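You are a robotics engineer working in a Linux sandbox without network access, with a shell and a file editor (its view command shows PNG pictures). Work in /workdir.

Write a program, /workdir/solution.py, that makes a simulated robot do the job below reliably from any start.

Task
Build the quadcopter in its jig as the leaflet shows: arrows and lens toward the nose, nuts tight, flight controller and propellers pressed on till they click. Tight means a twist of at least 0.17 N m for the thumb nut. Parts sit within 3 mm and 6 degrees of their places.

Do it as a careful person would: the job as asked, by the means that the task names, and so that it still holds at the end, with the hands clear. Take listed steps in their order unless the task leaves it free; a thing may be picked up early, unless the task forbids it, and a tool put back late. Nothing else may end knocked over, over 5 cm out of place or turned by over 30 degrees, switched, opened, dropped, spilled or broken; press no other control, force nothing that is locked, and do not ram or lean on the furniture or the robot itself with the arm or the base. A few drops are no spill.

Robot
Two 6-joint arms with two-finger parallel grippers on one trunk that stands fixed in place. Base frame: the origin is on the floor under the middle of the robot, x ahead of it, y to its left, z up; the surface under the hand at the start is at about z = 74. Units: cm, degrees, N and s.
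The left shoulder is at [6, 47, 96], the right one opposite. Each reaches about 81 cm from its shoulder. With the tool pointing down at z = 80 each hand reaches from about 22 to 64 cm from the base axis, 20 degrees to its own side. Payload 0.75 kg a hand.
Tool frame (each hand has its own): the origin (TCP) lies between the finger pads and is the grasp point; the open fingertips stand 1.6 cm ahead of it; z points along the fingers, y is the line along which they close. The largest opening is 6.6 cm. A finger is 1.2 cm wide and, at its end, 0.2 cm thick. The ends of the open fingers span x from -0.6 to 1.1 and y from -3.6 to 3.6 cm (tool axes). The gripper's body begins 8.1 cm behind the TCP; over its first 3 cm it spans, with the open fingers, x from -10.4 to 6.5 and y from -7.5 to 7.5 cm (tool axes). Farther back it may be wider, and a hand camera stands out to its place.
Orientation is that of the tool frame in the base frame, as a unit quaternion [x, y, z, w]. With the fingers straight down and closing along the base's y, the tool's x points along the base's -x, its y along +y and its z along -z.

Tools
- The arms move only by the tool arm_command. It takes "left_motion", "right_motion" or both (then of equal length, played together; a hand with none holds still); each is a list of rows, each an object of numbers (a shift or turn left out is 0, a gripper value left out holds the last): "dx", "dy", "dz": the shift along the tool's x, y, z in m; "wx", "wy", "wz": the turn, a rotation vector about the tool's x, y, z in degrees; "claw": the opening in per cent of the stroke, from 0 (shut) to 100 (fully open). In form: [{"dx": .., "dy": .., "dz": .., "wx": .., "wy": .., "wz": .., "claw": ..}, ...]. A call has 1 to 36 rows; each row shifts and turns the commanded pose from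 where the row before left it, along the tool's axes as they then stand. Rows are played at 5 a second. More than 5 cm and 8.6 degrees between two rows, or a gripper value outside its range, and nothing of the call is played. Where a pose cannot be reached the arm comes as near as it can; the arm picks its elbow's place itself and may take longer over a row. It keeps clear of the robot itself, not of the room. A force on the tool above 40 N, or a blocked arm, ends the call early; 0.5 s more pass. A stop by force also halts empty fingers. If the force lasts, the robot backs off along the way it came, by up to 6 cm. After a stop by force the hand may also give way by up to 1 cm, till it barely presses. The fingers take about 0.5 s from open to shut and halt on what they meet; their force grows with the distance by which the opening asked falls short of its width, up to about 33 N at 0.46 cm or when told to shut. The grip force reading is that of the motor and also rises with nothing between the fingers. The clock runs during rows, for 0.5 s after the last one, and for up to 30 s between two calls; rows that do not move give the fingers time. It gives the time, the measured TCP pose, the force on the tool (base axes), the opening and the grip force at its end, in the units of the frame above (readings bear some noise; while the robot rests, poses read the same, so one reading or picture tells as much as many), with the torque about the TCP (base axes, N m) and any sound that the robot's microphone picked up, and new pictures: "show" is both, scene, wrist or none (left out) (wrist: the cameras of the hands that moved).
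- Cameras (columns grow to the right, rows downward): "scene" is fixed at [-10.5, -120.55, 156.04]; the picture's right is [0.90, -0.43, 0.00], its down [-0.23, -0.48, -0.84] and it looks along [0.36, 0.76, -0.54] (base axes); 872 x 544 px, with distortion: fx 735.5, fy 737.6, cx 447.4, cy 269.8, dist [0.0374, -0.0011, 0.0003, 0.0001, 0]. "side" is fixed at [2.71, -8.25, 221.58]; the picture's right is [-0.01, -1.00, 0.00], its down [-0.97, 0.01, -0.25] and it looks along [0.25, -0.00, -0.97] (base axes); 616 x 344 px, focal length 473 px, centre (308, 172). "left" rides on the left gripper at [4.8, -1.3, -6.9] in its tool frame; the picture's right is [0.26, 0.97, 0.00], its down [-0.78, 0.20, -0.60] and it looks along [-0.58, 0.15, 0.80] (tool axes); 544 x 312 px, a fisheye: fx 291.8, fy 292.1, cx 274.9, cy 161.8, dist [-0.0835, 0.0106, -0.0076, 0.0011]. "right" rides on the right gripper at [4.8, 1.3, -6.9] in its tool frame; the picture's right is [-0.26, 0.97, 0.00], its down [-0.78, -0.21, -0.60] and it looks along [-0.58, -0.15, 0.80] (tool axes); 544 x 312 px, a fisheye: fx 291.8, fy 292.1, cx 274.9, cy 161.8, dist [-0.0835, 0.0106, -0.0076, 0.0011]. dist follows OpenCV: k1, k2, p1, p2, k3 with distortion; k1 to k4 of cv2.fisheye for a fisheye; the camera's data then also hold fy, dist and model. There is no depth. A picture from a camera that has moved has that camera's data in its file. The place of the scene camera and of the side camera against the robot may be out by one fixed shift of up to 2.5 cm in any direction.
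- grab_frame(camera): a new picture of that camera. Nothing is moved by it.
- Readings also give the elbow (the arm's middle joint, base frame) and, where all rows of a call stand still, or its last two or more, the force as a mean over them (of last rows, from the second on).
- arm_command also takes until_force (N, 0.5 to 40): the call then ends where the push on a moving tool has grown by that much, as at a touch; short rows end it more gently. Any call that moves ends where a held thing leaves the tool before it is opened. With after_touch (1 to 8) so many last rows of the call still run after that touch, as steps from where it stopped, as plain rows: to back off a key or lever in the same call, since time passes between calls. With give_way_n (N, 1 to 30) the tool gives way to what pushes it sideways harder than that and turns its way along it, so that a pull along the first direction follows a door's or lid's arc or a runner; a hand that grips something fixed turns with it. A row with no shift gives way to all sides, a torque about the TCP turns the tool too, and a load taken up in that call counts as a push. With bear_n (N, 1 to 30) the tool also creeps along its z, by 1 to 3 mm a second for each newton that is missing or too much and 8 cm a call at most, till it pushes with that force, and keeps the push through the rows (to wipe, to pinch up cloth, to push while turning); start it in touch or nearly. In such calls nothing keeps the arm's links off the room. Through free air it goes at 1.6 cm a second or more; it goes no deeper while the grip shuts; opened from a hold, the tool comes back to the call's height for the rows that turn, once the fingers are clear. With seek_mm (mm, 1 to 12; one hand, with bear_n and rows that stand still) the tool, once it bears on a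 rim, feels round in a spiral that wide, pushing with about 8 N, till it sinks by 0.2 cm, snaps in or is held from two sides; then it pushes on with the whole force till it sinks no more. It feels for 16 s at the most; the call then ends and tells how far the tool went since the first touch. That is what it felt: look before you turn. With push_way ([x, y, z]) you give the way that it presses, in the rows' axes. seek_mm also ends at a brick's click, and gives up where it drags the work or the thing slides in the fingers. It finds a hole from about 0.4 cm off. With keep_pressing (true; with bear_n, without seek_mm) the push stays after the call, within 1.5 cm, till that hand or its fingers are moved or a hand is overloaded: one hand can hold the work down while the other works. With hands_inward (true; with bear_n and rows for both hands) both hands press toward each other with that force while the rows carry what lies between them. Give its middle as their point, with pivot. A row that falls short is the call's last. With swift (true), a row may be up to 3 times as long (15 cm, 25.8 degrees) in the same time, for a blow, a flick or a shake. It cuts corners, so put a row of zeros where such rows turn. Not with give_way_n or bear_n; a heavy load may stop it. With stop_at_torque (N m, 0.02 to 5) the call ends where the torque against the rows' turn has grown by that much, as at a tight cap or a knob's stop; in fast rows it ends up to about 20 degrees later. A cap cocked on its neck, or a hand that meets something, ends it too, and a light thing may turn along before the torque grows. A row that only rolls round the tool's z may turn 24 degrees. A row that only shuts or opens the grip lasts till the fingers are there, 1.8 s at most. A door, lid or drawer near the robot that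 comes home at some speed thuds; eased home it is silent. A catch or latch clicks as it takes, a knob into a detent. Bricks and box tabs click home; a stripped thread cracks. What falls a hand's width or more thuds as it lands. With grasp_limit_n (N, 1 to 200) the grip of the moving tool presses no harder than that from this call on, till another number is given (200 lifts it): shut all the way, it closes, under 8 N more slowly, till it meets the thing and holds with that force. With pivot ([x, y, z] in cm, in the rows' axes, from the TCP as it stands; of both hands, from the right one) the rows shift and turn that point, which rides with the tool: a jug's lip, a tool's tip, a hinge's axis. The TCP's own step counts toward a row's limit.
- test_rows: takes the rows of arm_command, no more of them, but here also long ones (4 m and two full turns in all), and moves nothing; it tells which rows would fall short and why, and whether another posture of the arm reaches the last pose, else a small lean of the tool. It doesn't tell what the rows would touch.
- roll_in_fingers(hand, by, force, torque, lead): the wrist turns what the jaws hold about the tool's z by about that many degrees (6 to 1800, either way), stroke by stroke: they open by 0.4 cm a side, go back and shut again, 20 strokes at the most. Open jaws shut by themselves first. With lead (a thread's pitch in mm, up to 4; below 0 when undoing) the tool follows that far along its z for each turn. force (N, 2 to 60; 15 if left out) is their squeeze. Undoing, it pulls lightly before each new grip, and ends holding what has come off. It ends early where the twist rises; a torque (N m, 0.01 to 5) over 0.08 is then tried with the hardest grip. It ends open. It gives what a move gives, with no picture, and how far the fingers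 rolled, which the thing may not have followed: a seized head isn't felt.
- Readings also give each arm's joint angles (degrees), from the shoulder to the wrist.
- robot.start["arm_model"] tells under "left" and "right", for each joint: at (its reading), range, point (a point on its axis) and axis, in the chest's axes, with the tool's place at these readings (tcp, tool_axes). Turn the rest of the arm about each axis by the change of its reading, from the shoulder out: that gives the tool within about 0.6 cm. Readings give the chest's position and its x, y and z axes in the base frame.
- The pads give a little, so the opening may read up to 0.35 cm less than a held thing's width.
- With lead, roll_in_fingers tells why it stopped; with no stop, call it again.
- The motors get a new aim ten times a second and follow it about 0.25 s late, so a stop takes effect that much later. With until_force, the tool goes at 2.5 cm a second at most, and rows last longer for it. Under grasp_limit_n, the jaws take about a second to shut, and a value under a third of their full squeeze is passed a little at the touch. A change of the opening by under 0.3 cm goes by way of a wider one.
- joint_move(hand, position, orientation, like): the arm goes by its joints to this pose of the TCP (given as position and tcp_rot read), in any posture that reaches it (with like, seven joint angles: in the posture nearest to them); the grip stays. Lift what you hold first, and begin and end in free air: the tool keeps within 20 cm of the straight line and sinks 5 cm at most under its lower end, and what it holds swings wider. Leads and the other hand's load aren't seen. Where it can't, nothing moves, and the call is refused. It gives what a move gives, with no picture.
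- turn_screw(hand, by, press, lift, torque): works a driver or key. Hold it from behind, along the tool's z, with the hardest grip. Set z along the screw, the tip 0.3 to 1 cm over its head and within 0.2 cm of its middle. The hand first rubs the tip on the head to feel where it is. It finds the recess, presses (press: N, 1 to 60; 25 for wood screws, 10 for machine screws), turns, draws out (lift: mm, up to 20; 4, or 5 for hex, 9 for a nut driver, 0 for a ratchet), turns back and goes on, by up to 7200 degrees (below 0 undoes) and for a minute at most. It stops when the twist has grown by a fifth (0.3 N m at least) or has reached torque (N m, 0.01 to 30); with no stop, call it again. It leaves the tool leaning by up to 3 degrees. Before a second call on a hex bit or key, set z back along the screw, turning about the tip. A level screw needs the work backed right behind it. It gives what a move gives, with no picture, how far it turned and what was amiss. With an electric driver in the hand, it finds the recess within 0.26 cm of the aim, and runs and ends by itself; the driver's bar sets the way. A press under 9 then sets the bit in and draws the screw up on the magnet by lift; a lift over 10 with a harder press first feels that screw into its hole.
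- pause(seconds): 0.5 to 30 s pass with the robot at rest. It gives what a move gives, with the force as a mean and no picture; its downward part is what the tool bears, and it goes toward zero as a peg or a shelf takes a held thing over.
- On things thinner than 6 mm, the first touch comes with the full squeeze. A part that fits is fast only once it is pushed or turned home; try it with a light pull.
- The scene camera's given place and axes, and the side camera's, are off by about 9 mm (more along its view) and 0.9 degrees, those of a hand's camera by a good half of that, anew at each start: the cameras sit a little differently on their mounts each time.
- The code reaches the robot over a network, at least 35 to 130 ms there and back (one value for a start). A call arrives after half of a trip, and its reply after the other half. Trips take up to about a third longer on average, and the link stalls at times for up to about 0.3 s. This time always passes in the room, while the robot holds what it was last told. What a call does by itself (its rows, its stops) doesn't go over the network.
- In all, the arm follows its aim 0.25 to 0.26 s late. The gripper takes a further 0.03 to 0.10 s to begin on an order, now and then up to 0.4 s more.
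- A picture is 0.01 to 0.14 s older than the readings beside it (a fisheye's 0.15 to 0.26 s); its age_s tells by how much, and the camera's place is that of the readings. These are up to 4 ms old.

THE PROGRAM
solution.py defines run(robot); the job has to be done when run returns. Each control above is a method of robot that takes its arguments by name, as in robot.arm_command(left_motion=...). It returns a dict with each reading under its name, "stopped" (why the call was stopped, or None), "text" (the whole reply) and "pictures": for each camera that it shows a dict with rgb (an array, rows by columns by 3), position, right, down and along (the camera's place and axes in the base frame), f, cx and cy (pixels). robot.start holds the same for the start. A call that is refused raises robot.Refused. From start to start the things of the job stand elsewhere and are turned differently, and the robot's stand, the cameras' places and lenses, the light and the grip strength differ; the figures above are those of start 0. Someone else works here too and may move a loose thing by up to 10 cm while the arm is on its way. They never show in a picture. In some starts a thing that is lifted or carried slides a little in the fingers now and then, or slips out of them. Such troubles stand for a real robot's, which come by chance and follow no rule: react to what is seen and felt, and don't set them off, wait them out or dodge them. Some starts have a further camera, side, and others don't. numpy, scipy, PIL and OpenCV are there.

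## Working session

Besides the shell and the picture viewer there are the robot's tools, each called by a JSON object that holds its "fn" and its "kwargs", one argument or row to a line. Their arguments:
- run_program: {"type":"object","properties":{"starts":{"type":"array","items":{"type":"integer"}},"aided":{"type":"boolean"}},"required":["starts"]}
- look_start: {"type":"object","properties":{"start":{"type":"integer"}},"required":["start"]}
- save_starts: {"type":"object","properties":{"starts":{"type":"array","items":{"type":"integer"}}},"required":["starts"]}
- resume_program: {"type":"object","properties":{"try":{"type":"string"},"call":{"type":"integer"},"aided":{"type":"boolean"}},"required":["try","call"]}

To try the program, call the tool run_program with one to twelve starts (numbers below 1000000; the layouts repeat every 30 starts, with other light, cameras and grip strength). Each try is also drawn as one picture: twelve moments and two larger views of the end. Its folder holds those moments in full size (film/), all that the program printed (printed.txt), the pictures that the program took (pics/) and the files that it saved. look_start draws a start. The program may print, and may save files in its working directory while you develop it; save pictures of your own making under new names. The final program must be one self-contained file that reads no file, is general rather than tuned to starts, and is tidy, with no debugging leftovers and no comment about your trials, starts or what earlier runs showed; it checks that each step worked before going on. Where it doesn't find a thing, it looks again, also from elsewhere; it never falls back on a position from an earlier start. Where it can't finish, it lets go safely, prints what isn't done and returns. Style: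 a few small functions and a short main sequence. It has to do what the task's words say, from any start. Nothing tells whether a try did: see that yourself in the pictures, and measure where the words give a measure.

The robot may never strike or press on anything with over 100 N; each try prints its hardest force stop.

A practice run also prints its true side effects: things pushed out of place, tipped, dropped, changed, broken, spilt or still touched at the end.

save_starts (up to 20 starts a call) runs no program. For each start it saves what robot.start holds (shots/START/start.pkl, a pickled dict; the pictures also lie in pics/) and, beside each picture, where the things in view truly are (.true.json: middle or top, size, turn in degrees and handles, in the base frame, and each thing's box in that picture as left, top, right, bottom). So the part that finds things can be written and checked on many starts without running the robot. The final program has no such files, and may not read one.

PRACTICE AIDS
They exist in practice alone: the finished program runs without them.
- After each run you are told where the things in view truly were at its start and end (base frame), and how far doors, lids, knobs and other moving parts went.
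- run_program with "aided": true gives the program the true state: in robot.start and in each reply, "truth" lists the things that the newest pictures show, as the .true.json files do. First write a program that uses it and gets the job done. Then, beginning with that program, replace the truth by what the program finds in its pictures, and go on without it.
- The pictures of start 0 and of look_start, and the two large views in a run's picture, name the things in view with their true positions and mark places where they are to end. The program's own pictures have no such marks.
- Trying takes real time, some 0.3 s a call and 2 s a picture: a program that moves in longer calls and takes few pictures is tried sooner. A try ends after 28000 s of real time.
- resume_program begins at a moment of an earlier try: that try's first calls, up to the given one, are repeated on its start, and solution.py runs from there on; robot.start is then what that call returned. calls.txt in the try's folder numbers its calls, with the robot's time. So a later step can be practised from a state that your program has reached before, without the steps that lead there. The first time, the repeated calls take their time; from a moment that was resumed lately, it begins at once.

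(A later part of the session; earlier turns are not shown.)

```bash
cd /workdir; ls; wc -l src/*.py dev/*.py; cat src/a_head.py src/b_solids.py
```

```text
dev
pics
runs
shots
solution.py
src
start0
    94 src/a_head.py
   137 src/b_solids.py
   249 src/c_vision.py
   140 src/d_map.py
   221 src/e_arm.py
    75 src/f_space.py
   138 src/g_survey.py
    58 src/h_parts.py
   166 src/i_grips.py
   287 src/j_moves.py
    51 src/k_job.py
    17 dev/build.py
    29 dev/cam.py
    11 dev/dims.py
    18 dev/fake.py
    17 dev/fing.py
    22 dev/fitjig.py
    28 dev/fitparts.py
    13 dev/hid.py
    63 dev/kin.py
    45 dev/lib.py
    12 dev/mont.py
    31 dev/parts_par.py
    35 dev/runlib.py
    16 dev/show.py
     9 dev/sub.py
    13 dev/t_find.py
    14 dev/t_plan.py
     8 dev/v5.py
    37 dev/x_data.py
    21 dev/x_e1.py
    18 dev/x_e10.py
    17 dev/x_e2.py
    24 dev/x_e3.py
    23 dev/x_e4.py
    26 dev/x_e5.py
    24 dev/x_e6.py
    27 dev/x_e7.py
    28 dev/x_e8.py
    22 dev/x_e9.py
    23 dev/x_fric.py
    14 dev/x_job.py
    75 dev/x_log.py
    13 dev/x_survey.py
  2409 total
"""Builds the quadcopter in its jig, guided by the two hand cameras.

Lengths are in cm, angles in degrees, poses are 4 x 4 matrices. Every part has a 3-D model whose
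edges are fitted to the pictures: on the table to grasp it, in the fingers to know how it is held,
and on the jig to check that it sits. The jig, fitted in the same way, tells where the hand truly is.
"""
import itertools
from functools import lru_cache

import cv2
import numpy as np
from scipy.optimize import least_squares
from scipy.spatial import ConvexHull
from scipy.spatial.transform import Rotation

inv, norm = np.linalg.inv, np.linalg.norm


class Unfinished(Exception):
    """The job can't go on."""


class Mishap(Exception):
    """A step has failed, but may be tried again."""


class Lost(Mishap):
    """A part has to be looked for anew."""

    def __init__(self, thing, why):
        super().__init__(f'a {thing.name} {why}')
        self.thing = thing


# ---------------------------------------------------------------- poses

def rot(axis, degrees):
    c, s = np.cos(np.radians(degrees)), np.sin(np.radians(degrees))
    i, j, k = {'x': (0, 1, 2), 'y': (1, 2, 0), 'z': (2, 0, 1)}[axis]
    R = np.zeros((*c.shape, 3, 3))
    R[..., i, i], R[..., j, j], R[..., j, k], R[..., k, j], R[..., k, k] = 1, c, -s, s, c
    return R


def pose(position=(0, 0, 0), R=np.eye(3)):
    T = np.eye(4)
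    T[:3, :3], T[:3, 3] = R, position
    return T


def flat(x, y, z, yaw=0.0):
    return pose((x, y, z), rot('z', yaw))


def lifted(T, height):
    return pose((0, 0, height)) @ T


def backed(T, way):
    return T @ pose((0, 0, -way))


def move(T, points):
    return np.asarray(points, float) @ T[:3, :3].T + T[:3, 3]


def from_vector(v):
    """The pose that shifts by v[:3] and turns by the rotation vector v[3:]."""
    return pose(v[:3], cv2.Rodrigues(np.radians(np.asarray(v[3:], float)))[0])


def to_vector(T):
    return np.r_[T[:3, 3], Rotation.from_matrix(T[:3, :3]).as_rotvec(degrees=True)]


def blend(A, B, share):
    return A @ from_vector(to_vector(inv(A) @ B) * share)


def yaw_of(T):
    return np.degrees(np.arctan2(T[1, 0], T[0, 0]))


def tilt_of(T):
    return np.degrees(np.arccos(np.clip(abs(T[2, 2]), 0, 1)))


def wrapped(degrees, period=360):
    return (degrees + period / 2) % period - period / 2


def unit(v):
    return v / (norm(v, axis=-1, keepdims=True) + 1e-12)


# ---------------------------------------------------------------- models of the things

TABLE = 74.0
EDGE_WEIGHT = 0.5
COLOURS = dict(  # red, green, blue and shine
    table=(135, 180, 158, 0), board=(205, 200, 188, 0), orange=(228, 115, 45, 0.1), disc=(172, 174, 186, 0.2),
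    navy=(52, 60, 84, 0.05), carbon=(72, 72, 74, 0.15), seat=(135, 150, 195, 0.05), steel=(165, 165, 160, 0.25),
    black=(25, 26, 26, 0.1), red=(140, 35, 35, 0.2), brass=(160, 125, 50, 0.35), white=(225, 225, 220, 0),
    blue=(50, 100, 190, 0.05), pcb=(35, 66, 48, 0.17), yellow=(200, 160, 40, 0.05), silver=(175, 178, 182, 0.2),
    anodised=(205, 100, 25, 0.32))


class Solid:
    """The convex hull of some points, in one colour."""

    def __init__(self, points, colour):
        self.points, self.paint, self.colour = np.asarray(points, float), colour, COLOURS[colour]
        hull = ConvexHull(self.points)
        self.planes = np.unique(hull.equations.round(7), axis=0)
        face, corner = np.nonzero(hull.neighbors > np.arange(len(hull.neighbors))[:, None])
        normals = np.stack([hull.equations[face, :3], hull.equations[hull.neighbors[face, corner], :3]], 1)
        real = (normals[:, 0] * normals[:, 1]).sum(1) < 0.9999
        self.edges = hull.simplices[face[:, None], (corner[:, None] + (1, 2)) % 3][real]
        self.normals, self.faces = normals[real], hull.simplices


class Model:
    def __init__(self, *solids):
        self.solids = solids
        self.ends = np.concatenate([s.points[s.edges] for s in solids])
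        self.normals = np.concatenate([s.normals for s in solids])
        self.sharp = (self.normals[:, 0] * self.normals[:, 1]).sum(1) < 0.5
        self.owner = np.concatenate([np.full(len(s.edges), i) for i, s in enumerate(solids)])
        self.centres = np.array([(s.points.min(0) + s.points.max(0)) / 2 for s in solids])
        self.radii = np.array([norm(s.points - c, axis=1).max() for s, c in zip(solids, self.centres)])
        self.low, self.high = self.ends.min((0, 1)), self.ends.max((0, 1))


def prism(corners, z0, z1, colour):
    return Solid([(x, y, z) for z in (z0, z1) for x, y in corners], colour)


def box(x0, x1, y0, y1, z0, z1, colour):
    return prism([(x0, y0), (x1, y0), (x1, y1), (x0, y1)], z0, z1, colour)


def lathe(rings, colour, x=0.0, y=0.0, T=np.eye(4), sides=24):
    """A round solid from its (radius, height) rings."""
    angles = np.arange(sides) * 2 * np.pi / sides
    mean = 2 / (1 + np.sinc(1 / sides))
    return Solid(move(T, [(x + mean * r * np.cos(a), y + mean * r * np.sin(a), z) for r, z in rings for a in angles]), colour)


def cylinder(r, z0, z1, colour, x=0.0, y=0.0, **options):
    return lathe([(r, z0), (r, z1)], colour, x, y, **options)


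def spot(r, z, colour, x=0.0, y=0.0):
    return cylinder(r, z - 0.01, z + 0.005, colour, x, y)


def arrow(z, tip, neck, tail, head, shaft):
    return [prism([(tip, 0), (neck, head), (neck, -head)], z - 0.01, z + 0.005, 'white'),
            box(neck - 0.01, tail, -shaft, shaft, z - 0.01, z + 0.005, 'white')]


# The jig's x points away from its nose. A part's origin is the middle of its underside
# (of a motor arm: its hole for the post), and its x is the jig's once it is mounted.
CORNERS = ((1, 1), (1, -1), (-1, 1), (-1, -1))
BOARD, DECK, POST, POST_TOP, MOTOR = 0.8, 2.1, 2.6, 6.4, 9.05


def jig_model():
    solids = [box(-11.75, 11.75, -11.75, 11.75, 0, BOARD, 'board'), box(-7.47, 4.66, -4.05, 4.05, BOARD, 1.6, 'navy'),
              box(-6.8, 4.0, -3.4, 3.4, 1.5, DECK, 'carbon')]
    solids += [box(*wall, DECK, 3.1, 'seat') for wall in (
        (-6.56, -6.34, -1.56, 1.56), (-4.09, -3.87, -1.56, 1.56), (-6.56, -3.87, -1.56, -1.34), (-6.56, -3.87, 1.34, 1.56))]
    for a, b in CORNERS:
        solids += [spot(1.9, BOARD, 'disc' if a == b else 'orange', 9 * a, 9 * b),
                   cylinder(0.24, DECK, POST_TOP, 'steel', POST * a, POST * b, sides=10),
                   cylinder(0.19, DECK, DECK + 0.38, 'steel', POST * a / 2, POST * b / 2, sides=8)]
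    return Model(*solids)


def arm_model(colour):
    return Model(box(-2.53, MOTOR, -0.69, 0.69, 0, 0.5, 'carbon'), box(2.77, 5.27, -0.57, 0.57, 0.5, 0.86, colour),
                 cylinder(1.5, 0, 0.5, 'carbon', MOTOR), cylinder(1.0, -1.3, 0, 'black', MOTOR),
                 cylinder(1.38, 0.5, 1.12, 'black', MOTOR), cylinder(1.38, 1.12, 2.27, colour, MOTOR),
                 cylinder(0.24, 2.27, 3.38, 'steel', MOTOR, sides=10),
                 spot(0.26, 0.5, 'black'), spot(0.23, 0.5, 'black', -1.85))


def propeller_model(colour, handed):
    stations = ((0.6, 0.39, 0.97, -0.4, 0.51), (1.4, 0.65, 1.0, -0.5, 0.44), (2.4, 0.94, 1.01, -0.65, 0.45),
                (3.4, 0.96, 0.96, -0.66, 0.49), (4.4, 0.8, 0.88, -0.6, 0.56), (5.4, 0.5, 0.81, -0.53, 0.63),
                (6.3, -0.05, 0.72, -0.25, 0.7))
    blades = [Solid([(way * x, way * handed * y, z + dz) for x, *edges in pair for y, z in (edges[:2], edges[2:])
                     for dz in (-0.03, 0.03)], colour) for way in (1, -1) for pair in itertools.pairwise(stations)]
    return Model(lathe([(0.79, 0), (0.79, 1.33), (0.67, 1.6), (0.4, 1.78), (0.1, 1.85)], colour), *blades)


def leaflet_model():
    face = [(x + back, y, z) for x, z in ((0, 0), (12.5, 26.9)) for y in (-21, 21) for back in (0, 0.3)]
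    return Model(Solid(face, 'white'))


@lru_cache(maxsize=64)
def fingers_model(opening):
    """Both fingers in the tool's frame."""
    wedge = [(0.88, 0, 1.63), (-0.08, 0, 1.67), (0.88, 0.1, 1.6), (-0.08, 0.1, 1.63), (2.11, 0.5, -3.93),
             (1.8, 2.42, -3.38), (-2.6, 0.33, -6.5), (-2.2, 2.3, -4.6), (2.1, 0.7, -7.5)]
    knuckle = [(1.6 + 1.1 * np.cos(a), y, -5.2 + 1.55 * np.sin(a)) for a in np.arange(10) * np.pi / 5 for y in (0.65, 2.55)]
    knuckle += [(x, y, -8.5) for x in (-2, 1.2) for y in (0.5, 3.2)]
    return Model(*(Solid([(x, side * (y + opening / 2), z) for x, y, z in points], 'black')
                   for side in (1, -1) for points in (wedge, knuckle)))


MODELS = {
    'jig': jig_model(),
    'leaflet': leaflet_model(),
    'rack': Model(box(-1.78, 1.78, -10.5, 10.5, 0, 0.5, 'board')),
    'rail': Model(box(-11.45, 11.45, -1.17, 1.17, 0, 0.45, 'board'), box(-10.45, 10.45, -0.5, 0.5, 0.45, 1.3, 'board')),
    'orange arm': arm_model('anodised'),
    'silver arm': arm_model('silver'),
    'power board': Model(box(-3.4, 3.4, -3.4, 3.4, 0, 0.25, 'carbon'), box(-1.85, 1.85, -1.85, 1.85, 0.25, 1.15, 'pcb'),
                         *arrow(1.15, -1.45, -0.69, 0.02, 0.63, 0.22), box(0.74, 1.09, -0.79, 0.79, 1.15, 1.55, 'board'),
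                         box(3.3, 5.2, -0.75, 0.75, 0.25, 1.0, 'yellow')),
    'flight controller': Model(box(-1.8, 1.8, -1.8, 1.8, 0, 1.2, 'blue'), *arrow(1.2, -1.15, 0.02, 1.12, 0.97, 0.35)),
    'camera': Model(box(-1, 1, -1.2, 1.2, 0, 2.8, 'red'), cylinder(0.75, 1, 2, 'black', T=pose((0, 0, 2.0), rot('y', -90)))),
    'spacer': Model(cylinder(0.64, 0, 2.6, 'red'), spot(0.27, 2.6, 'black')),
    'top plate': Model(box(-3.4, 3.4, -3.4, 3.4, 0, 0.25, 'carbon'), lathe([(1.24, 0.25), (1.24, 1.17), (1.06, 1.35)], 'white')),
    'nut': Model(cylinder(1.08, 0, 1.5, 'brass'), spot(0.27, 1.5, 'black')),
    'orange propeller': propeller_model('orange', 1),
    'white propeller': propeller_model('white', -1),
}
```

```bash
cd /workdir; cat src/c_vision.py src/d_map.py
```

```text
# ---------------------------------------------------------------- fitting models to pictures

class View:
    """A hand camera's picture; T is the best knowledge of the camera's pose."""

    def __init__(self, picture, gain=1.0):
        self.gain = white_balance(picture['rgb'], gain)
        self.rgb = picture['rgb'] * np.float32(self.gain)
        self.mask = np.zeros(self.rgb.shape[:2], np.uint8)
        self.focal = np.array([picture['f'], picture['fy']])
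        self.centre = np.array([picture['cx'], picture['cy']])
        self.dist = np.r_[picture['dist'][::-1], 1.0]
        axes = np.array([picture['right'], picture['down'], picture['along']]).T
        self.T = pose(picture['position'], Rotation.from_matrix(axes).as_matrix())

    def project(self, points):
        """Pixels of points given in the camera's frame."""
        off_axis = np.hypot(points[..., 0], points[..., 1]) + 1e-9
        angle = np.minimum(np.arctan2(off_axis, points[..., 2]), 1.35)
        scale = angle * np.polyval(self.dist, angle ** 2) / off_axis
        return points[..., :2] * scale[..., None] * self.focal + self.centre

    def pixels(self, points):
        return self.project(move(inv(self.T), points))

    def rays(self, pixels):
        """Unit rays through pixels, in the camera's frame."""
        plane = (np.asarray(pixels, float) - self.centre) / self.focal
        angles = np.linspace(0, 1.3, 400)
        angle = np.interp(norm(plane, axis=-1), angles * np.polyval(self.dist, angles ** 2), angles)[..., None]
        return np.concatenate([unit(plane) * np.sin(angle), np.cos(angle)], -1)

    def on_level(self, pixels, z):
        rays = self.rays(pixels) @ self.T[:3, :3].T
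        return self.T[:3, 3] + rays * (z - self.T[2, 3]) / np.minimum(rays[..., 2:], -1e-3)

    def inside(self, pixels, margin=4):
        height, width = self.rgb.shape[:2]
        u, v = pixels[..., 0], pixels[..., 1]
        in_lens = norm((pixels - self.centre) / self.focal, axis=-1) < 0.93
        return in_lens & (u > margin) & (u < width - 1 - margin) & (v > margin) & (v < height - 1 - margin)

    def hide(self, model, T, margin=2):
        """Masks what a model, given in the camera's frame, covers."""
        mask = np.zeros_like(self.mask)
        for solid in model.solids:
            corners = move(T, solid.points[solid.faces])
            rings = np.concatenate([np.linspace(corners[:, k - 1], corners[:, k], 6, axis=1) for k in range(3)], 1)
            for ring in np.rint(self.project(rings)).astype(np.int32, order='C'):
                cv2.fillPoly(mask, [ring], 1)
        self.mask = cv2.dilate(mask, cv2.getStructuringElement(cv2.MORPH_ELLIPSE, (2 * margin + 1,) * 2))

    def sees(self, pixels):
        u, v = (np.clip(np.rint(pixels[..., k]), 0, self.mask.shape[1 - k] - 1).astype(int) for k in (0, 1))
        return self.inside(pixels) & (self.mask[v, u] == 0)

    def colours(self, pixels):
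        pixels = pixels.astype(np.float32)
        return cv2.remap(self.rgb, pixels[..., 0], pixels[..., 1], cv2.INTER_LINEAR,
                         borderMode=cv2.BORDER_REPLICATE)


def white_balance(rgb, default):
    """The gains that give the green table its standard colour."""
    pixels = rgb[::3, ::3].reshape(-1, 3).astype(float)
    red, green, blue = (pixels * default).T
    table = pixels[(green > 1.12 * red) & (green > 0.98 * blue) & (green > 70) & (pixels.max(1) < 250)]
    if len(table) < 500:
        return default
    low, high = np.percentile(table[:, 1], (40, 90))
    return COLOURS['table'][:3] / np.median(table[(table[:, 1] >= low) & (table[:, 1] <= high)], axis=0)


def cast(eye, rays, bodies):
    """What rays from the eye meet first: distance, body, solid and the colour to expect."""
    with np.errstate(divide='ignore'):
        depth = np.where(rays[:, 2] < 0, (TABLE - eye[2]) / rays[:, 2], 1e6) + 3.0
    owner = np.full((len(rays), 2), -1)
    colour = np.tile(np.array(COLOURS['table'], np.float32), (len(rays), 1))
    for b, (model, T) in enumerate(bodies):
        origin, ways = move(inv(T), eye), rays @ T[:3, :3]
        offsets = model.centres - origin
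        along = ways @ offsets.T
        near = (offsets ** 2).sum(1) - np.maximum(along, 0) ** 2 < model.radii ** 2
        for s in np.flatnonzero(near.any(0)):
            solid, ids = model.solids[s], np.flatnonzero(near[:, s])
            slope = ways[ids] @ solid.planes[:, :3].T + 1e-12
            t = -(solid.planes[:, :3] @ origin + solid.planes[:, 3]) / slope
            entries = np.where(slope < 0, t, -1e9)
            entry = entries.max(1)
            hit = (entry < np.where(slope > 0, t, 1e9).min(1)) & (entry > 0) & (entry < depth[ids])
            upward = solid.planes[entries[hit].argmax(1), :3] @ T[2, :3]
            ids = ids[hit]
            depth[ids], owner[ids] = entry[hit], (b, s)
            colour[ids] = solid.colour
            colour[ids, :3] *= 0.65 + 0.35 * np.maximum(upward, 0)[:, None]
    return depth, owner, colour


class Outline:
    """Points on the visible edges of some bodies, with the colours expected on both sides."""

    def __init__(self, view, bodies, others=(), spacing=3.0):
        eye = view.T[:3, 3]
        found = [self.sample(view, model, T, b, spacing) for b, (model, T) in enumerate(bodies)]
        points, tangents, owner, edge, share = (np.concatenate(a) for a in zip(*found))
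        distance = norm(points - eye, axis=1)
        aside = unit(np.cross(tangents, points - eye)) * (1.8 * distance / view.focal[0])[:, None]
        rays = unit(np.concatenate([points + aside, points - aside]) - eye)
        depth, met, colour = (a.reshape(2, len(points), *a.shape[1:]) for a in cast(eye, rays, [*bodies, *others]))
        own = (met == owner).all(2)
        keep = own.any(0) & (own | (depth > distance * 0.985 - 0.05)).all(0)
        keep &= norm(tone(colour[0, :, :3]) - tone(colour[1, :, :3]), axis=1) > 0.09
        pixels = view.pixels(points)
        along = unit(view.pixels(points + 0.01 * tangents) - pixels)
        normals = along[:, ::-1] * (1, -1)
        normals *= np.sign(((view.pixels(points + aside) - pixels) * normals).sum(1))[:, None]
        self.view, self.points, self.pixels, self.normals = view, points[keep], pixels[keep], normals[keep]
        self.sides, self.owner, self.edge, self.share = colour[:, keep], owner[keep], edge[keep], share[keep]
        self.crease = own.all(0)[keep]

    @staticmethod
    def sample(view, model, T, body, spacing):
        eye = move(inv(T), view.T[:3, 3])
        facing = np.einsum('efk,ek->ef', model.normals, eye - model.ends[:, 0]) > 0
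        edges = np.flatnonzero((facing[:, 0] != facing[:, 1]) | (facing.all(1) & model.sharp))
        ends = move(T, model.ends[edges])
        rays = unit(ends - view.T[:3, 3])
        lengths = np.r_[0, np.cumsum(norm(rays[:, 0] - rays[:, 1], axis=1) * view.focal[0])]
        where = np.interp(np.arange(spacing / 2, lengths[-1], spacing), lengths, np.arange(len(lengths)))
        index, share = where.astype(int), where % 1
        way = ends[index, 1] - ends[index, 0]
        points = ends[index, 0] + share[:, None] * way
        keep = view.sees(view.pixels(points))
        edges = edges[index[keep]]
        owner = np.c_[np.full(len(edges), body), model.owner[edges]]
        return points[keep], unit(way[keep]), owner, edges, share[keep]

    def profiles(self, reach):
        """How well the picture shows the expected edge at each half pixel across it, and its slope."""
        offsets = np.arange(-reach - 2.5, reach + 2.6, 0.5)
        line = self.pixels[:, None] + offsets[:, None] * self.normals[:, None]
        along = self.normals[:, None, ::-1] * (1, -1)
        seen = sum(self.view.colours(line + k * along) for k in (-1, 0, 1)) / 3
        slope = norm(seen[:, 7:-3] - seen[:, 3:-7], axis=2)
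        sharp = np.minimum(1.3 * slope / (norm(seen[:, 10:] - seen[:, :-10], axis=2) + 6), 1)
        shade = tone(seen)
        first, second = shade[:, 9:-1], shade[:, 1:-9]
        expected = [under_light(colour[:, None], side) for colour, side in zip(self.sides, (seen[:, 9:-1], seen[:, 1:-9]))]
        step = np.where(self.crease[:, None, None], np.float32([0.2, 0, 0]) * np.sign(
            self.sides[0, :, :1] - self.sides[1, :, :1])[:, None], expected[0] - expected[1])
        change = np.maximum(((first - second) * unit(step)).sum(2), 0)
        agree = change / (norm(first - second, axis=2) + 0.01)
        strength = np.tanh(change / (0.3 * norm(step, axis=2) + 0.05))
        like = np.exp(-(((first - expected[0]) ** 2).sum(2) + ((second - expected[1]) ** 2).sum(2)) / 0.2)
        score = sharp * agree ** 2 * strength * (0.2 + 0.8 * like) * self.view.sees(line[:, 5:-5])
        return offsets[5:-5], score, slope

    def matches(self, reach):
        """For each point the offset to its edge in the picture, and how good that edge is."""
        offsets, score, slope = self.profiles(reach)
        peak = (slope[:, 1:-1] >= slope[:, :-2]) & (slope[:, 1:-1] > slope[:, 2:])
        rank = score[:, 1:-1] * peak * np.exp(-0.7 * (offsets[1:-1] / reach) ** 2)
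        n, best = np.arange(len(rank)), rank.argmax(1) + 1
        before, at, after = slope[n, best - 1], slope[n, best], slope[n, best + 1]
        shift = np.clip(0.25 * (before - after) / np.minimum(before - 2 * at + after, -1e-6), -0.25, 0.25)
        return offsets[best] + shift, score[n, best] * peak[n, best - 1]

    def jacobian(self, frame):
        """Pixels across each edge for each cm and degree that the bodies move in this frame."""
        local = move(inv(frame), self.points)
        steps = np.eye(6) * 0.01
        moved = np.array([self.view.pixels(move(frame @ from_vector(step), local)) for step in steps])
        return np.einsum('jnk,nk->nj', moved - self.pixels, self.normals) / 0.01


def tone(rgb):
    """Colours as brightness and two tints; brightness counts little, as it changes with the light."""
    return np.log(rgb + 25) @ np.array([[0.17, 0.707, -0.408], [0.17, -0.707, -0.408], [0.17, 0, 0.816]], np.float32)


def under_light(colour, seen):
    """The tone nearest to a seen colour that a colour (with its shine) may take in shade or glare."""
    colour, shine = colour[..., :3], colour[..., 3]
    glare = np.clip(seen.min(-1) - 1.05 * colour.min(-1), 0, 500 * shine)
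    expected = tone(np.minimum(colour + glare[..., None], 255))
    expected[..., 0] += np.clip(tone(seen)[..., 0] - expected[..., 0], -0.16 - shine / 2, 0.04 + shine / 3)
    return expected


class Fit:
    """Fits bodies that move together with a frame; spread is the doubt about that frame's pose."""

    def __init__(self, view, bodies, frame, spread, others=(), reach=10, spacing=3.0):
        self.view, self.others, self.spacing = view, others, spacing
        self.bodies = [(model, inv(frame) @ T) for model, T in bodies]
        self.start = self.T = frame
        spread = np.asarray(spread, float)
        self.prior = np.diag(spread ** -2.0) if spread.ndim == 1 else inv(spread)
        self.information, self.score, self.count = np.zeros((6, 6)), 0.0, 0
        if reach > 4:
            self.search(reach)
        for reach in (4, 2.5, 2):
            self.refine(reach)

    def outline(self):
        return Outline(self.view, [(model, self.T @ T) for model, T in self.bodies], self.others, self.spacing)

    def search(self, reach):
        """Tries many poses at once and narrows down on the best."""
        outline = self.outline()
        if len(outline.points) < 8:
            return
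        pick = slice(None, None, len(outline.points) // 300 + 1)
        score, J = outline.profiles(reach)[1][pick].astype(np.float32), outline.jacobian(self.T)[pick]
        doubt = inv(self.prior + J.T @ J / len(J) / reach ** 2)
        random, best, n = np.random.default_rng(0), np.zeros((1, 6)), np.arange(len(J))
        for scale, blur in ((1.0, 4.0), (0.4, 3.0), (0.2, 2.0), (0.1, 1.0)):
            smooth = cv2.GaussianBlur(score, (0, 1), blur) * blur ** 0.5
            smooth[:, [0, -1]] = 0
            tries = best[random.integers(len(best), size=1500)]
            tries = np.r_[best, tries + scale * random.multivariate_normal(np.zeros(6), doubt, 1500)]
            index = np.clip(np.rint(2 * (tries @ J.T + reach)), 0, 4 * reach).astype(int)
            merit = smooth[n, index].mean(1) - 0.004 * np.einsum('ti,ij,tj->t', tries, self.prior, tries)
            best = tries[np.argsort(-merit)[:12]]
        self.T = self.T @ from_vector(best[0])

    def refine(self, reach):
        outline = self.outline()
        self.count = len(outline.points)
        if self.count < 8:
            self.score = 0.0
            return
        (offset, quality), J = outline.matches(reach), outline.jacobian(self.T)
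        drift, step = to_vector(inv(self.start) @ self.T), np.zeros(6)
        for width in np.array([0.6, 0.45, 0.3, 0.3, 0.3]) * reach:
            weight = quality / (1 + ((offset - J @ step) / width) ** 2) ** 2
            self.information = (J.T * weight) @ J * EDGE_WEIGHT
            step = np.linalg.solve(self.information + self.prior,
                                   (J.T * weight) @ offset * EDGE_WEIGHT - self.prior @ drift)
        self.T = self.T @ from_vector(step)
        self.agreement = (quality > 0.2) * np.exp(-0.5 * (offset - J @ step) ** 2)
        self.score, self.last = float(self.agreement.mean()), outline

    @property
    def doubt(self):
        return inv(self.information + self.prior)


# ---------------------------------------------------------------- finding things on the table

CLASSES = dict(table=('table',), dark=('carbon', 'black', 'navy'), board=('board',), white=('white',),
               grey=('silver', 'disc', 'steel'), red=('red',), orange=('orange', 'anodised'), brass=('brass', 'yellow'),
               blue=('blue', 'seat'), pcb=('pcb',))
CLASS_OF = {paint: i for i, paints in enumerate(CLASSES.values()) for paint in paints}
BARE = CLASS_OF['table']
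CELL, CORNER, CELLS = 0.2, np.array([14.0, -76.0]), (390, 750)
LAYERS = np.array([0.3, 1.1, 2.0, 3.0])


def cells_of(points):
    index = np.rint((points[..., :2] - CORNER) / CELL).astype(int)
    return np.clip(index[..., 0], 0, CELLS[0] - 1), np.clip(index[..., 1], 0, CELLS[1] - 1)


@lru_cache
def cell_centres():
    return np.moveaxis(np.indices(CELLS), 0, -1) * CELL + CORNER


@lru_cache
def class_table():
    """How well each colour, in 64 steps a channel, fits each class in shade, light or glare."""
    seen = tone(np.moveaxis(np.indices((64, 64, 64)), 0, -1).astype(np.float32) * 4 + 2)
    misfit = np.full((64, 64, 64, len(CLASSES)), np.inf, np.float32)
    for paint, c in CLASS_OF.items():
        *colour, shine = COLOURS[paint]
        for light, glare in [*zip((0.45, 0.6, 0.72, 0.85, 1, 1.12), [0] * 6), *zip([1] * 4, (100, 200, 350, 500))]:
            expected = tone(np.minimum(light * np.float32(colour) + glare * shine, 255).astype(np.float32))
            rare = 0.012 * (1 - light) ** 2 + 2e-5 * glare * (shine > 0)
            misfit[..., c] = np.minimum(misfit[..., c], ((seen - expected) ** 2 * (0.5, 1, 1)).sum(-1) + rare)
    return np.exp((misfit.min(-1, keepdims=True) - misfit) / 0.004)


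def classes_of(rgb):
    return class_table()[tuple(np.moveaxis(np.minimum(rgb, 255).astype(int) // 4, -1, 0))]


def from_above(model, T, grid):
    """Height and solid of a model's top over the points of a grid; the solid is -1 beside it."""
    height, which = np.full(len(grid), -np.inf), np.full(len(grid), -1)
    for s, solid in enumerate(model.solids):
        corners = move(T, solid.points)[:, :2]
        ids = np.flatnonzero(((grid >= corners.min(0)) & (grid <= corners.max(0))).all(1))
        planes = solid.planes @ inv(T)
        rise = np.where(abs(planes[:, 2]) < 1e-6, 1e-6, planes[:, 2])
        z = -(grid[ids] @ planes[:, :2].T + planes[:, 3]) / rise
        top = np.where(rise > 0, z, np.inf).min(1)
        hit = (top >= np.where(rise < 0, z, -np.inf).max(1)) & (top > height[ids])
        height[ids[hit]], which[ids[hit]] = top[hit], s
    return height, which


def plan_of(model, T):
    """The height of a model's top above the table, and its solid, in each cell."""
    height, which = from_above(model, T, cell_centres().reshape(-1, 2))
    return np.maximum(height - TABLE, 0).reshape(CELLS), which.reshape(CELLS)


def pattern(model, rest):
    """What a resting model looks like from above: for each colour class its points and layers."""
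    corners = move(rest, model.ends.reshape(-1, 3))[:, :2]
    step = max(0.2, np.sqrt(np.ptp(corners, axis=0).prod()) / 30)
    axes = [np.arange(low - 2 - 2 * step, high + 2 + 2 * step, step) for low, high in zip(corners.min(0), corners.max(0))]
    grid = np.stack(np.meshgrid(*axes, indexing='ij'), -1)
    height, which = (a.reshape(grid.shape[:2]) for a in from_above(model, rest, grid.reshape(-1, 2)))
    classes = np.array([CLASS_OF[solid.paint] for solid in model.solids] + [-1])[which]
    layer = abs(np.maximum(height, 0)[..., None] - LAYERS).argmin(-1)
    low = (which >= 0) & (height < 3.5)
    away = cv2.distanceTransform((~low).astype(np.uint8), cv2.DIST_L2, 3) * step
    areas = {int(c): (classes == c) & low for c in np.unique(classes[low])}
    areas = {c: area for c, area in areas.items() if area.sum() * step ** 2 > 0.7}
    areas[BARE] = (which < 0) & (away > 0.6) & (away < 0.9 + step)
    return {c: (grid[area][::area.sum() // 70 + 1], layer[area][::area.sum() // 70 + 1]) for c, area in areas.items()}


def sight(view, points):
    """The pixels of some points, and how much this picture tells about each."""
    distance, pixels = norm(points - view.T[:3, 3], axis=-1), view.pixels(points)
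    steep = (view.T[2, 3] - points[..., 2]) / distance
    return pixels, steep ** 4 * (30 / np.maximum(distance, 20)) ** 2 * (view.sees(pixels) & (steep > 0.4))


class Mosaic:
    """The share of pictures that show each colour class at each cell and at a few heights."""

    def __init__(self, views):
        self.shares = np.zeros((len(LAYERS), *CELLS, len(CLASSES)), np.float32)
        self.ground, total = np.zeros(CELLS), np.zeros((len(LAYERS), *CELLS, 1), np.float32)
        for view in views:
            classes = classes_of(view.rgb)
            for k, z in enumerate(LAYERS):
                pixels, weight = sight(view, np.dstack([cell_centres(), np.full(CELLS, TABLE + z)]).astype(np.float32))
                i, j = np.nonzero(weight)
                u, v = np.rint(pixels[i, j]).astype(int).T
                self.shares[k, i, j] += classes[v, u] * weight[i, j, None]
                total[k, i, j, 0] += weight[i, j]
        self.shares /= total + 1e-6

    def explain(self, model, T):
        """Counts what a known thing shows of itself as bare ground."""
        height, which = plan_of(model, T)
        own = classes_of(np.array([solid.colour[:3] for solid in model.solids]))[which[which >= 0]]
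        shares = self.shares[:, which >= 0]
        bare = np.maximum(shares[..., BARE], 0.8 * (shares * own).max(-1))
        self.shares[:, which >= 0] = shares * (1 - 0.7 * own ** 0.5)
        self.shares[:, which >= 0, BARE] = bare
        self.ground = np.maximum(self.ground, height)

    def bare(self):
        """The cells where there is nothing but the table and known things."""
        cells = (self.shares[0, ..., BARE] > 0.5) | (self.ground > 0)
        return cv2.morphologyEx(cells.astype(np.uint8), cv2.MORPH_CLOSE, np.ones((13, 13))) > 0

    def search(self, model, rest, yaws, allowed, count, step=1):
        """The best places for a model, as (score, pose)."""
        def match(places, turn, stride):
            shares = [self.shares[layer[::stride], *cells_of(places[:, None] + (points[::stride] - anchor) @ turn.T), c]
                      for c, (points, layer) in areas.items()]
            return np.exp(np.mean([np.log(0.85 * share + 0.15).mean(1) + 0.3 * np.log(share.mean(1) + 0.02) for share in shares], axis=0))

        areas = pattern(model, rest)
        key = min((c for c in areas if c != BARE), key=lambda c: (self.shares[1, ..., c] * allowed).sum())
        anchor = areas[key][0][norm(areas[key][0] - areas[key][0].mean(0), axis=1).argmin()]
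        near = self.shares[..., key].max(0) * allowed > 0.25
        near[np.arange(CELLS[0]) % step > 0] = near[:, np.arange(CELLS[1]) % step > 0] = False
        found, best, cells = [], [], cell_centres()[near]
        for yaw in yaws:
            turn = rot('z', yaw)[:2, :2]
            places = cells[np.argsort(-match(cells, turn, 7))[:4000 // len(yaws) + 100]]
            found += [(score, place, yaw) for score, place in zip(match(places, turn, 1), places) if score > 0.2]
        apart = max(1.6, 0.3 * (model.high - model.low).max())
        found.sort(key=lambda item: -item[0])
        while found and len(best) < count:
            score, place, yaw = found[0]
            best.append((float(score), flat(*place - rot('z', yaw)[:2, :2] @ anchor, TABLE, yaw) @ rest))
            found = [item for item in found if abs(item[1] - place).max() > apart or abs(wrapped(item[2] - yaw)) > 120]
        return best
```

```bash
cd /workdir; cat src/e_arm.py src/f_space.py
```

```text
# ---------------------------------------------------------------- the arms

SHOULDERS = {'left': np.array([6.0, 47, 96]), 'right': np.array([6.0, -47, 96])}
READING_SIGNS = {'left': np.array([-1, 1, 1, -1, 1, -1]), 'right': np.ones(6)}
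LIMITS = np.array([[-110, -60, 30, -130, 10, -170], [110, 69, 160, 130, 120, 170]])
# An arm's errors: the joints' offsets, their give under weight and the camera's mount.
ERROR_DOUBT = np.r_[[4.0] * 6, 0, [0.3] * 4, 0, [0.5] * 6] + 1e-3
SAG = np.array([0, -1.42, -1.1, -1.0, -1.0, 0])
FRICTION, LOADED_FRICTION = np.array([0.27, 0.1, 0.15, 0.1, 0.12, 0.22]), np.array([0, 0.78, 0.45, 0, 0, 0])
OPEN = 6.6


def chain(side, q):
    """The tool's pose, and a point and the axis of each joint."""
    turret = rot('z', q[0])
    upper = turret @ rot('y', q[1])
    fore = upper @ rot('y', q[2] - 90)
    rolled = fore @ rot('x', q[3])
    hand = rolled @ rot('y', q[4])
    shoulder = SHOULDERS[side]
    elbow = shoulder + upper @ (6, 0, 30)
    wrist = elbow + 30 * fore[:, 0]
    return (pose(wrist + 20 * hand[:, 0], hand @ rot('x', q[5]) @ rot('y', 90)),
            np.array([shoulder, shoulder, elbow, wrist, wrist, wrist]),
            np.array([turret[:, 2], turret[:, 1], turret[:, 1], fore[:, 0], rolled[:, 1], hand[:, 0]]))


def forward(side, q):
    return chain(side, q)[0]


def backward(side, T):
    """The joint angles for one pose of the tool or for many; nan beyond reach."""
    x, y, z = wrist = np.moveaxis(T[..., :3, 3] - 20 * T[..., :3, 2] - SHOULDERS[side], -1, 0)
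    reach, upper, crank = norm(wrist, axis=0), np.hypot(6, 30), np.degrees(np.arctan2(6, 30))
    reach = np.where((reach > 5) & (reach < upper + 30), reach, np.nan)
    turn = np.degrees(np.arctan2(y, x))
    lean = np.degrees(np.arctan2(np.hypot(x, y), z) - np.arccos((upper ** 2 + reach ** 2 - 900) / (2 * upper * reach))) - crank
    bend = np.degrees(np.arccos((reach ** 2 - upper ** 2 - 900) / (60 * upper))) + crank
    M = np.moveaxis(rot('y', 90 - lean - bend) @ rot('z', -turn) @ T[..., :3, :3] @ rot('y', -90), (-2, -1), (0, 1))
    hand = np.degrees([np.arctan2(M[1, 0], -M[2, 0]), np.arccos(np.clip(M[0, 0], -1, 1)), np.arctan2(M[0, 1], M[0, 2])])
    return np.stack([turn, lean, bend, *hand], -1)


def jacobian(side, q, point):
    """How a point of the tool shifts and turns with each degree of each joint, in base axes."""
    _, origins, axes = chain(side, q)
    return np.r_[np.radians(np.cross(axes, point - origins).T), axes.T]


def levers(side, q):
    """The lever that the hand's weight has on each joint; about 1 for the outstretched arm."""
    return -jacobian(side, q, move(forward(side, q), (0, 0, -10)))[2]


def true_joints(side, raw, errors):
    return raw + errors[:6] + errors[6:12] * levers(side, raw)


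class Hand:
    """One arm. raw is what its motors read, aim what they were told and q where the joints truly are."""

    def __init__(self, robot, side):
        self.robot, self.side = robot, side
        self.errors, self.sightings, self.heading, self.gain = np.zeros(18), [], np.zeros(6), 1.0
        self.parked, self.load, self.held, self.width, self.sounds = False, None, None, 0, ''
        self.read(robot.start)
        self.aim = self.raw
        self.mount = inv(forward(side, self.raw)) @ View(robot.start['pictures'][side]).T

    def read(self, reply):
        side = self.side
        raw = np.delete(reply[f'{side}_joint angles'], 2) * READING_SIGNS[side]
        told, T = pose(reply[f'{side}_position'], Rotation.from_quat(reply[f'{side}_tcp_rot']).as_matrix()), forward(side, raw)
        miss = np.r_[told[:3, 3] - T[:3, 3], to_vector(told @ inv(T))[3:]]
        weight = np.array([8, 8, 8, 1, 1, 1])
        J = jacobian(side, raw, T[:3, 3]) * weight[:, None]
        self.raw = raw + np.linalg.solve(J.T @ J + np.eye(6), J.T @ (miss * weight))
        self.opening, self.reply = reply[f'{side}_width'], reply
        self.sounds += str(reply.get('heard') or '')
        if reply.get('heard'): print('    HEARD', reply['heard'])  #D

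    @property
    def q(self):
        return true_joints(self.side, self.raw, self.errors)

    @property
    def T(self):
        return self.pose(self.q)

    @property
    def camera(self):
        """The camera's pose in the tool's frame."""
        return self.mount @ from_vector(self.errors[12:])

    def pose(self, q):
        return forward(self.side, q)

    def camera_at(self, raw):
        return self.pose(true_joints(self.side, raw, self.errors)) @ self.camera

    def to_raw(self, q):
        return q - self.errors[:6] - self.errors[6:12] * levers(self.side, q - self.errors[:6])

    def margins(self, T):
        """How far each joint is from its limits with the tool at these poses."""
        q = backward(self.side, T)
        low, high = LIMITS[0] + np.maximum(self.errors[:6], 0), LIMITS[1] + np.minimum(self.errors[:6], 0)
        return np.nan_to_num(np.minimum(q - low, high - q), nan=-1)

    def reach(self, T):
        return backward(self.side, T) if self.margins(T).min() > 0 else None

    def strain(self, T):
        """How awkward these poses of the tool are; inf beyond reach."""
        margins = self.margins(T)
        return np.where(margins.min(-1) > 0, 4 * (np.maximum(1 - margins / (10, 5, 12, 10, 20, 8), 0) ** 2).sum(-1), np.inf)

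    def lead(self, q, heading):
        """How far the aim must lie ahead of joints that move this way, against weight and friction."""
        lever = levers(self.side, q)
        return SAG * lever + heading * (FRICTION + LOADED_FRICTION * abs(lever))

    def send(self, tool, **arguments):
        """Makes a call, and raises a mishap if it was cut short or the load has gone."""
        try:
            self.read(getattr(self.robot, tool)(**arguments))
            trouble = self.reply['stopped']
        except self.robot.Refused as refusal:
            trouble = str(refusal)
        if trouble:
            self.aim = self.raw + self.lead(self.q, 0)
        if self.load and self.opening < self.width - 0.5:
            thing, self.load = self.load, None
            thing.T = self.T @ self.held
            raise Lost(thing, 'slipped out')
        if trouble:
            raise Mishap(trouble)

    def play(self, aims, opening=None, rest=0, **options):
        """Leads the motors through some aims, in rows as long as the robot allows."""
        poses, start = [forward(self.side, self.aim)], self.aim
        for aim in aims:
            length = to_vector(inv(poses[-1]) @ forward(self.side, aim))
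            count = int(max(norm(length[:3]) / 4.5, norm(length[3:]) / 8, abs(aim - start).max() / 8)) + 1
            while True:
                part = [forward(self.side, q) for q in np.linspace(start, aim, count + 1)]
                steps = np.array([to_vector(inv(a) @ b) for a, b in itertools.pairwise(part)])
                if norm(steps[:, :3], axis=1).max() < 4.9 and norm(steps[:, 3:], axis=1).max() < 8.5:
                    break
                count += 1
            poses, start = poses + part[1:], aim
        poses += poses[-1:] * max(rest, len(poses) == 1)
        steps = [to_vector(inv(a) @ b) / (100, 100, 100, 1, 1, 1) for a, b in itertools.pairwise(poses)]
        rows = [dict(zip(('dx', 'dy', 'dz', 'wx', 'wy', 'wz'), step.round(7).tolist())) for step in steps]
        if opening is not None:
            rows[0]['claw'] = float(np.clip(100 * opening / OPEN, 0, 100))
        self.aim = start
        for first in range(0, len(rows), 36):
            self.send('arm_command', **{f'{self.side}_motion': rows[first:first + 36]}, **options)

    def follow(self, path, **options):
        """Moves the true joints along a path."""
        aims, last = [], self.q
        for q in path:
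            self.heading = np.where(abs(q - last) > 0.02, np.sign(q - last), self.heading)
            aims.append(self.to_raw(q) + self.lead(q, self.heading))
            last = q
        self.play(aims, **options)

    def line(self, goal, step=1.0, **options):
        """Moves the tool straight to a pose, by about one step a row."""
        start = self.T
        way = to_vector(inv(start) @ goal)
        count = int(max(norm(way[:3]), norm(way[3:]) / 4) / step) + 1
        path = backward(self.side, np.array([blend(start, goal, (k + 1) / count) for k in range(count)]))
        self.follow(path[np.isfinite(path).all(1)], **options)

    def fingers(self, opening, **options):
        self.play([], opening=opening, rest=2, **options)

    def jump(self, aim):
        """Gives the motors an aim outright, which is more exact than rows that add up to it."""
        T, self.aim = forward(self.side, aim), aim
        self.send('joint_move', hand=self.side, position=T[:3, 3].tolist(),
                  orientation=Rotation.from_matrix(T[:3, :3]).as_quat().tolist(),
                  like=np.insert(aim * READING_SIGNS[self.side], 2, 0).tolist())

    def step(self, goal, steady=False):
        """A short exact move of the tool; when steady, the arm doesn't swing sideways."""
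        q = backward(self.side, goal)
        if not np.isfinite(q).all():
            raise Mishap('a pose is out of reach')
        self.heading = np.sign(q - self.q) * (abs(q - self.q) > 0.03)
        self.heading[0] *= not steady
        self.jump(self.to_raw(q) + self.lead(q, self.heading))

    def close_in(self, goal, tolerance=0.13):
        """Comes down on a pose, and again with a better aim for as long as the tool ends off it."""
        bias = np.zeros(3)
        for _ in range(4):
            self.step(pose((0, 0, 0.9) - bias) @ goal)
            self.step(pose(-bias) @ goal)
            miss = (self.T - goal)[:3, 3]
            print('    miss', (10 * miss).round(1))  #D
            if abs(miss).max() < tolerance:
                break
            bias = np.clip(bias + 0.6 * miss, -0.3, 0.3)

    def relax(self):
        """Takes back whatever push the arm has, without moving it."""
        self.jump(self.raw + self.lead(self.q, 0))

    def look(self):
        self.play([], rest=1, show='wrist')
        view = View(self.reply['pictures'][self.side], self.gain)
        view.T, view.hand, view.raw, self.gain = self.camera_at(self.raw), self, self.raw, view.gain
        view.hide(fingers_model(round(self.opening, 1)), inv(self.camera), 3 if self.errors.any() else 14)
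        return view


# ---------------------------------------------------------------- keeping clear

@lru_cache(maxsize=64)
def surface(model, spacing):
    """Points spread over a model's faces."""
    points = []
    for solid in model.solids:
        for corners in solid.points[solid.faces]:
            n = int(norm(corners - np.roll(corners, 1, 0), axis=1).max() / spacing * 2) + 1
            points.append(np.array([(i, j, n - i - j) for i in range(n + 1) for j in range(n + 1 - i)]) @ corners / n)
    points = np.concatenate(points)
    return points[np.unique(np.rint(points / spacing), axis=0, return_index=True)[1]]


GRIPPER = Model(box(-2.6, 3.1, -7.5, 7.5, -10.5, -7.8, 'black'), box(-10.5, -2, -3.1, 3.1, -14, -9.5, 'black'),
                box(-3.5, 3.5, -3.5, 3.5, -23, -10.5, 'black'),
                Solid([(x, y, z) for x, z in ((3, -7.6), (5.2, -6.2), (6.7, -7.5), (5.5, -9.5)) for y in (-2.6, 2.6)], 'black'))
BODY = surface(GRIPPER, 1.1)
FINGERS = np.r_[surface(Model(*fingers_model(0.02).solids[::2]), 0.35), surface(Model(*fingers_model(0.02).solids[1::2]), 0.7)]


def gripper_points(opening):
    return np.r_[FINGERS + np.sign(FINGERS[:, 1:2]) * (0, opening / 2, 0), BODY]


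def clearance(points, bodies, enough=3.0, floor=TABLE):
    """The least distance of some points from the table and from some bodies."""
    least = min(enough, points[:, 2].min() - floor)
    for model, T in bodies:
        local = move(inv(T), points)
        local = local[((local > model.low - least) & (local < model.high + least)).all(1)] if least > 0 else local[:0]
        for solid, centre, radius in zip(model.solids, model.centres, model.radii) if len(local) else ():
            near = local[norm(local - centre, axis=1) < radius + least]
            if len(near):
                least = min(least, (near @ solid.planes[:, :3].T + solid.planes[:, 3]).max(1).min())
    return least


def raised(hand, q, height):
    """The posture with the tool higher up and drawn in as far as that needs."""
    T = lifted(forward(hand.side, q), height)
    inward = unit((SHOULDERS[hand.side] - T[:3, 3]) * (1, 1, 0))
    postures = (backward(hand.side, pose(inward * way) @ T) for way in (0, height / 3, height))
    return next((p for p in postures if p[2] > min(q[2], 30) - 1 and p[4] > 5), q - (0, height, 0, 0, 0, 0))


def route(hand, goal, bodies, points):
    """Postures that lead to the goal with as much room as its two ends leave."""
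    def room(q):
        return clearance(move(hand.pose(q), points), bodies)

    def worst(path):
        steps = [np.linspace(a, b, int(abs(b - a).max() / 2.5) + 3)[1:-1] for a, b in itertools.pairwise(path)]
        return min(room(q) - min(3.0, *(near + 0.2 * norm(q - end) for end, near in ends)) for q in np.concatenate(steps))

    ends, tried = [(q, room(q)) for q in (hand.q, goal)], []
    for up, down in ((0, 0), (4, 0), (0, 4), (4, 4), (8, 8), (14, 14), (22, 22)):
        path = [hand.q] + [raised(hand, q, height) for q, height in ((hand.q, up), (goal, down)) if height] + [goal]
        tried.append((worst(path), path[1:]))
        if tried[-1][0] > -0.3:
            break
    return max(tried, key=lambda item: item[0])[1]


def viewpoints(hand, point, distances, leans=(0, 20, 40), swings=(0,), rolls=range(-180, 180, 30)):
    """Postures in which the camera sees a point past the fingers, with their distance and lean."""
    sight = inv(pose(hand.camera[:3, 3], rot('y', -22)))
    bearing = np.degrees(np.arctan2(*(np.asarray(point) - SHOULDERS[hand.side])[1::-1]))
    for distance, lean, swing, roll in itertools.product(distances, leans, swings, rolls):
        R = rot('z', bearing + swing) @ rot('y', 180 - lean) @ rot('z', roll)
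        q = hand.reach(pose(point - distance * R[:, 2], R) @ sight)
        if q is not None:
            yield q, distance, lean
```

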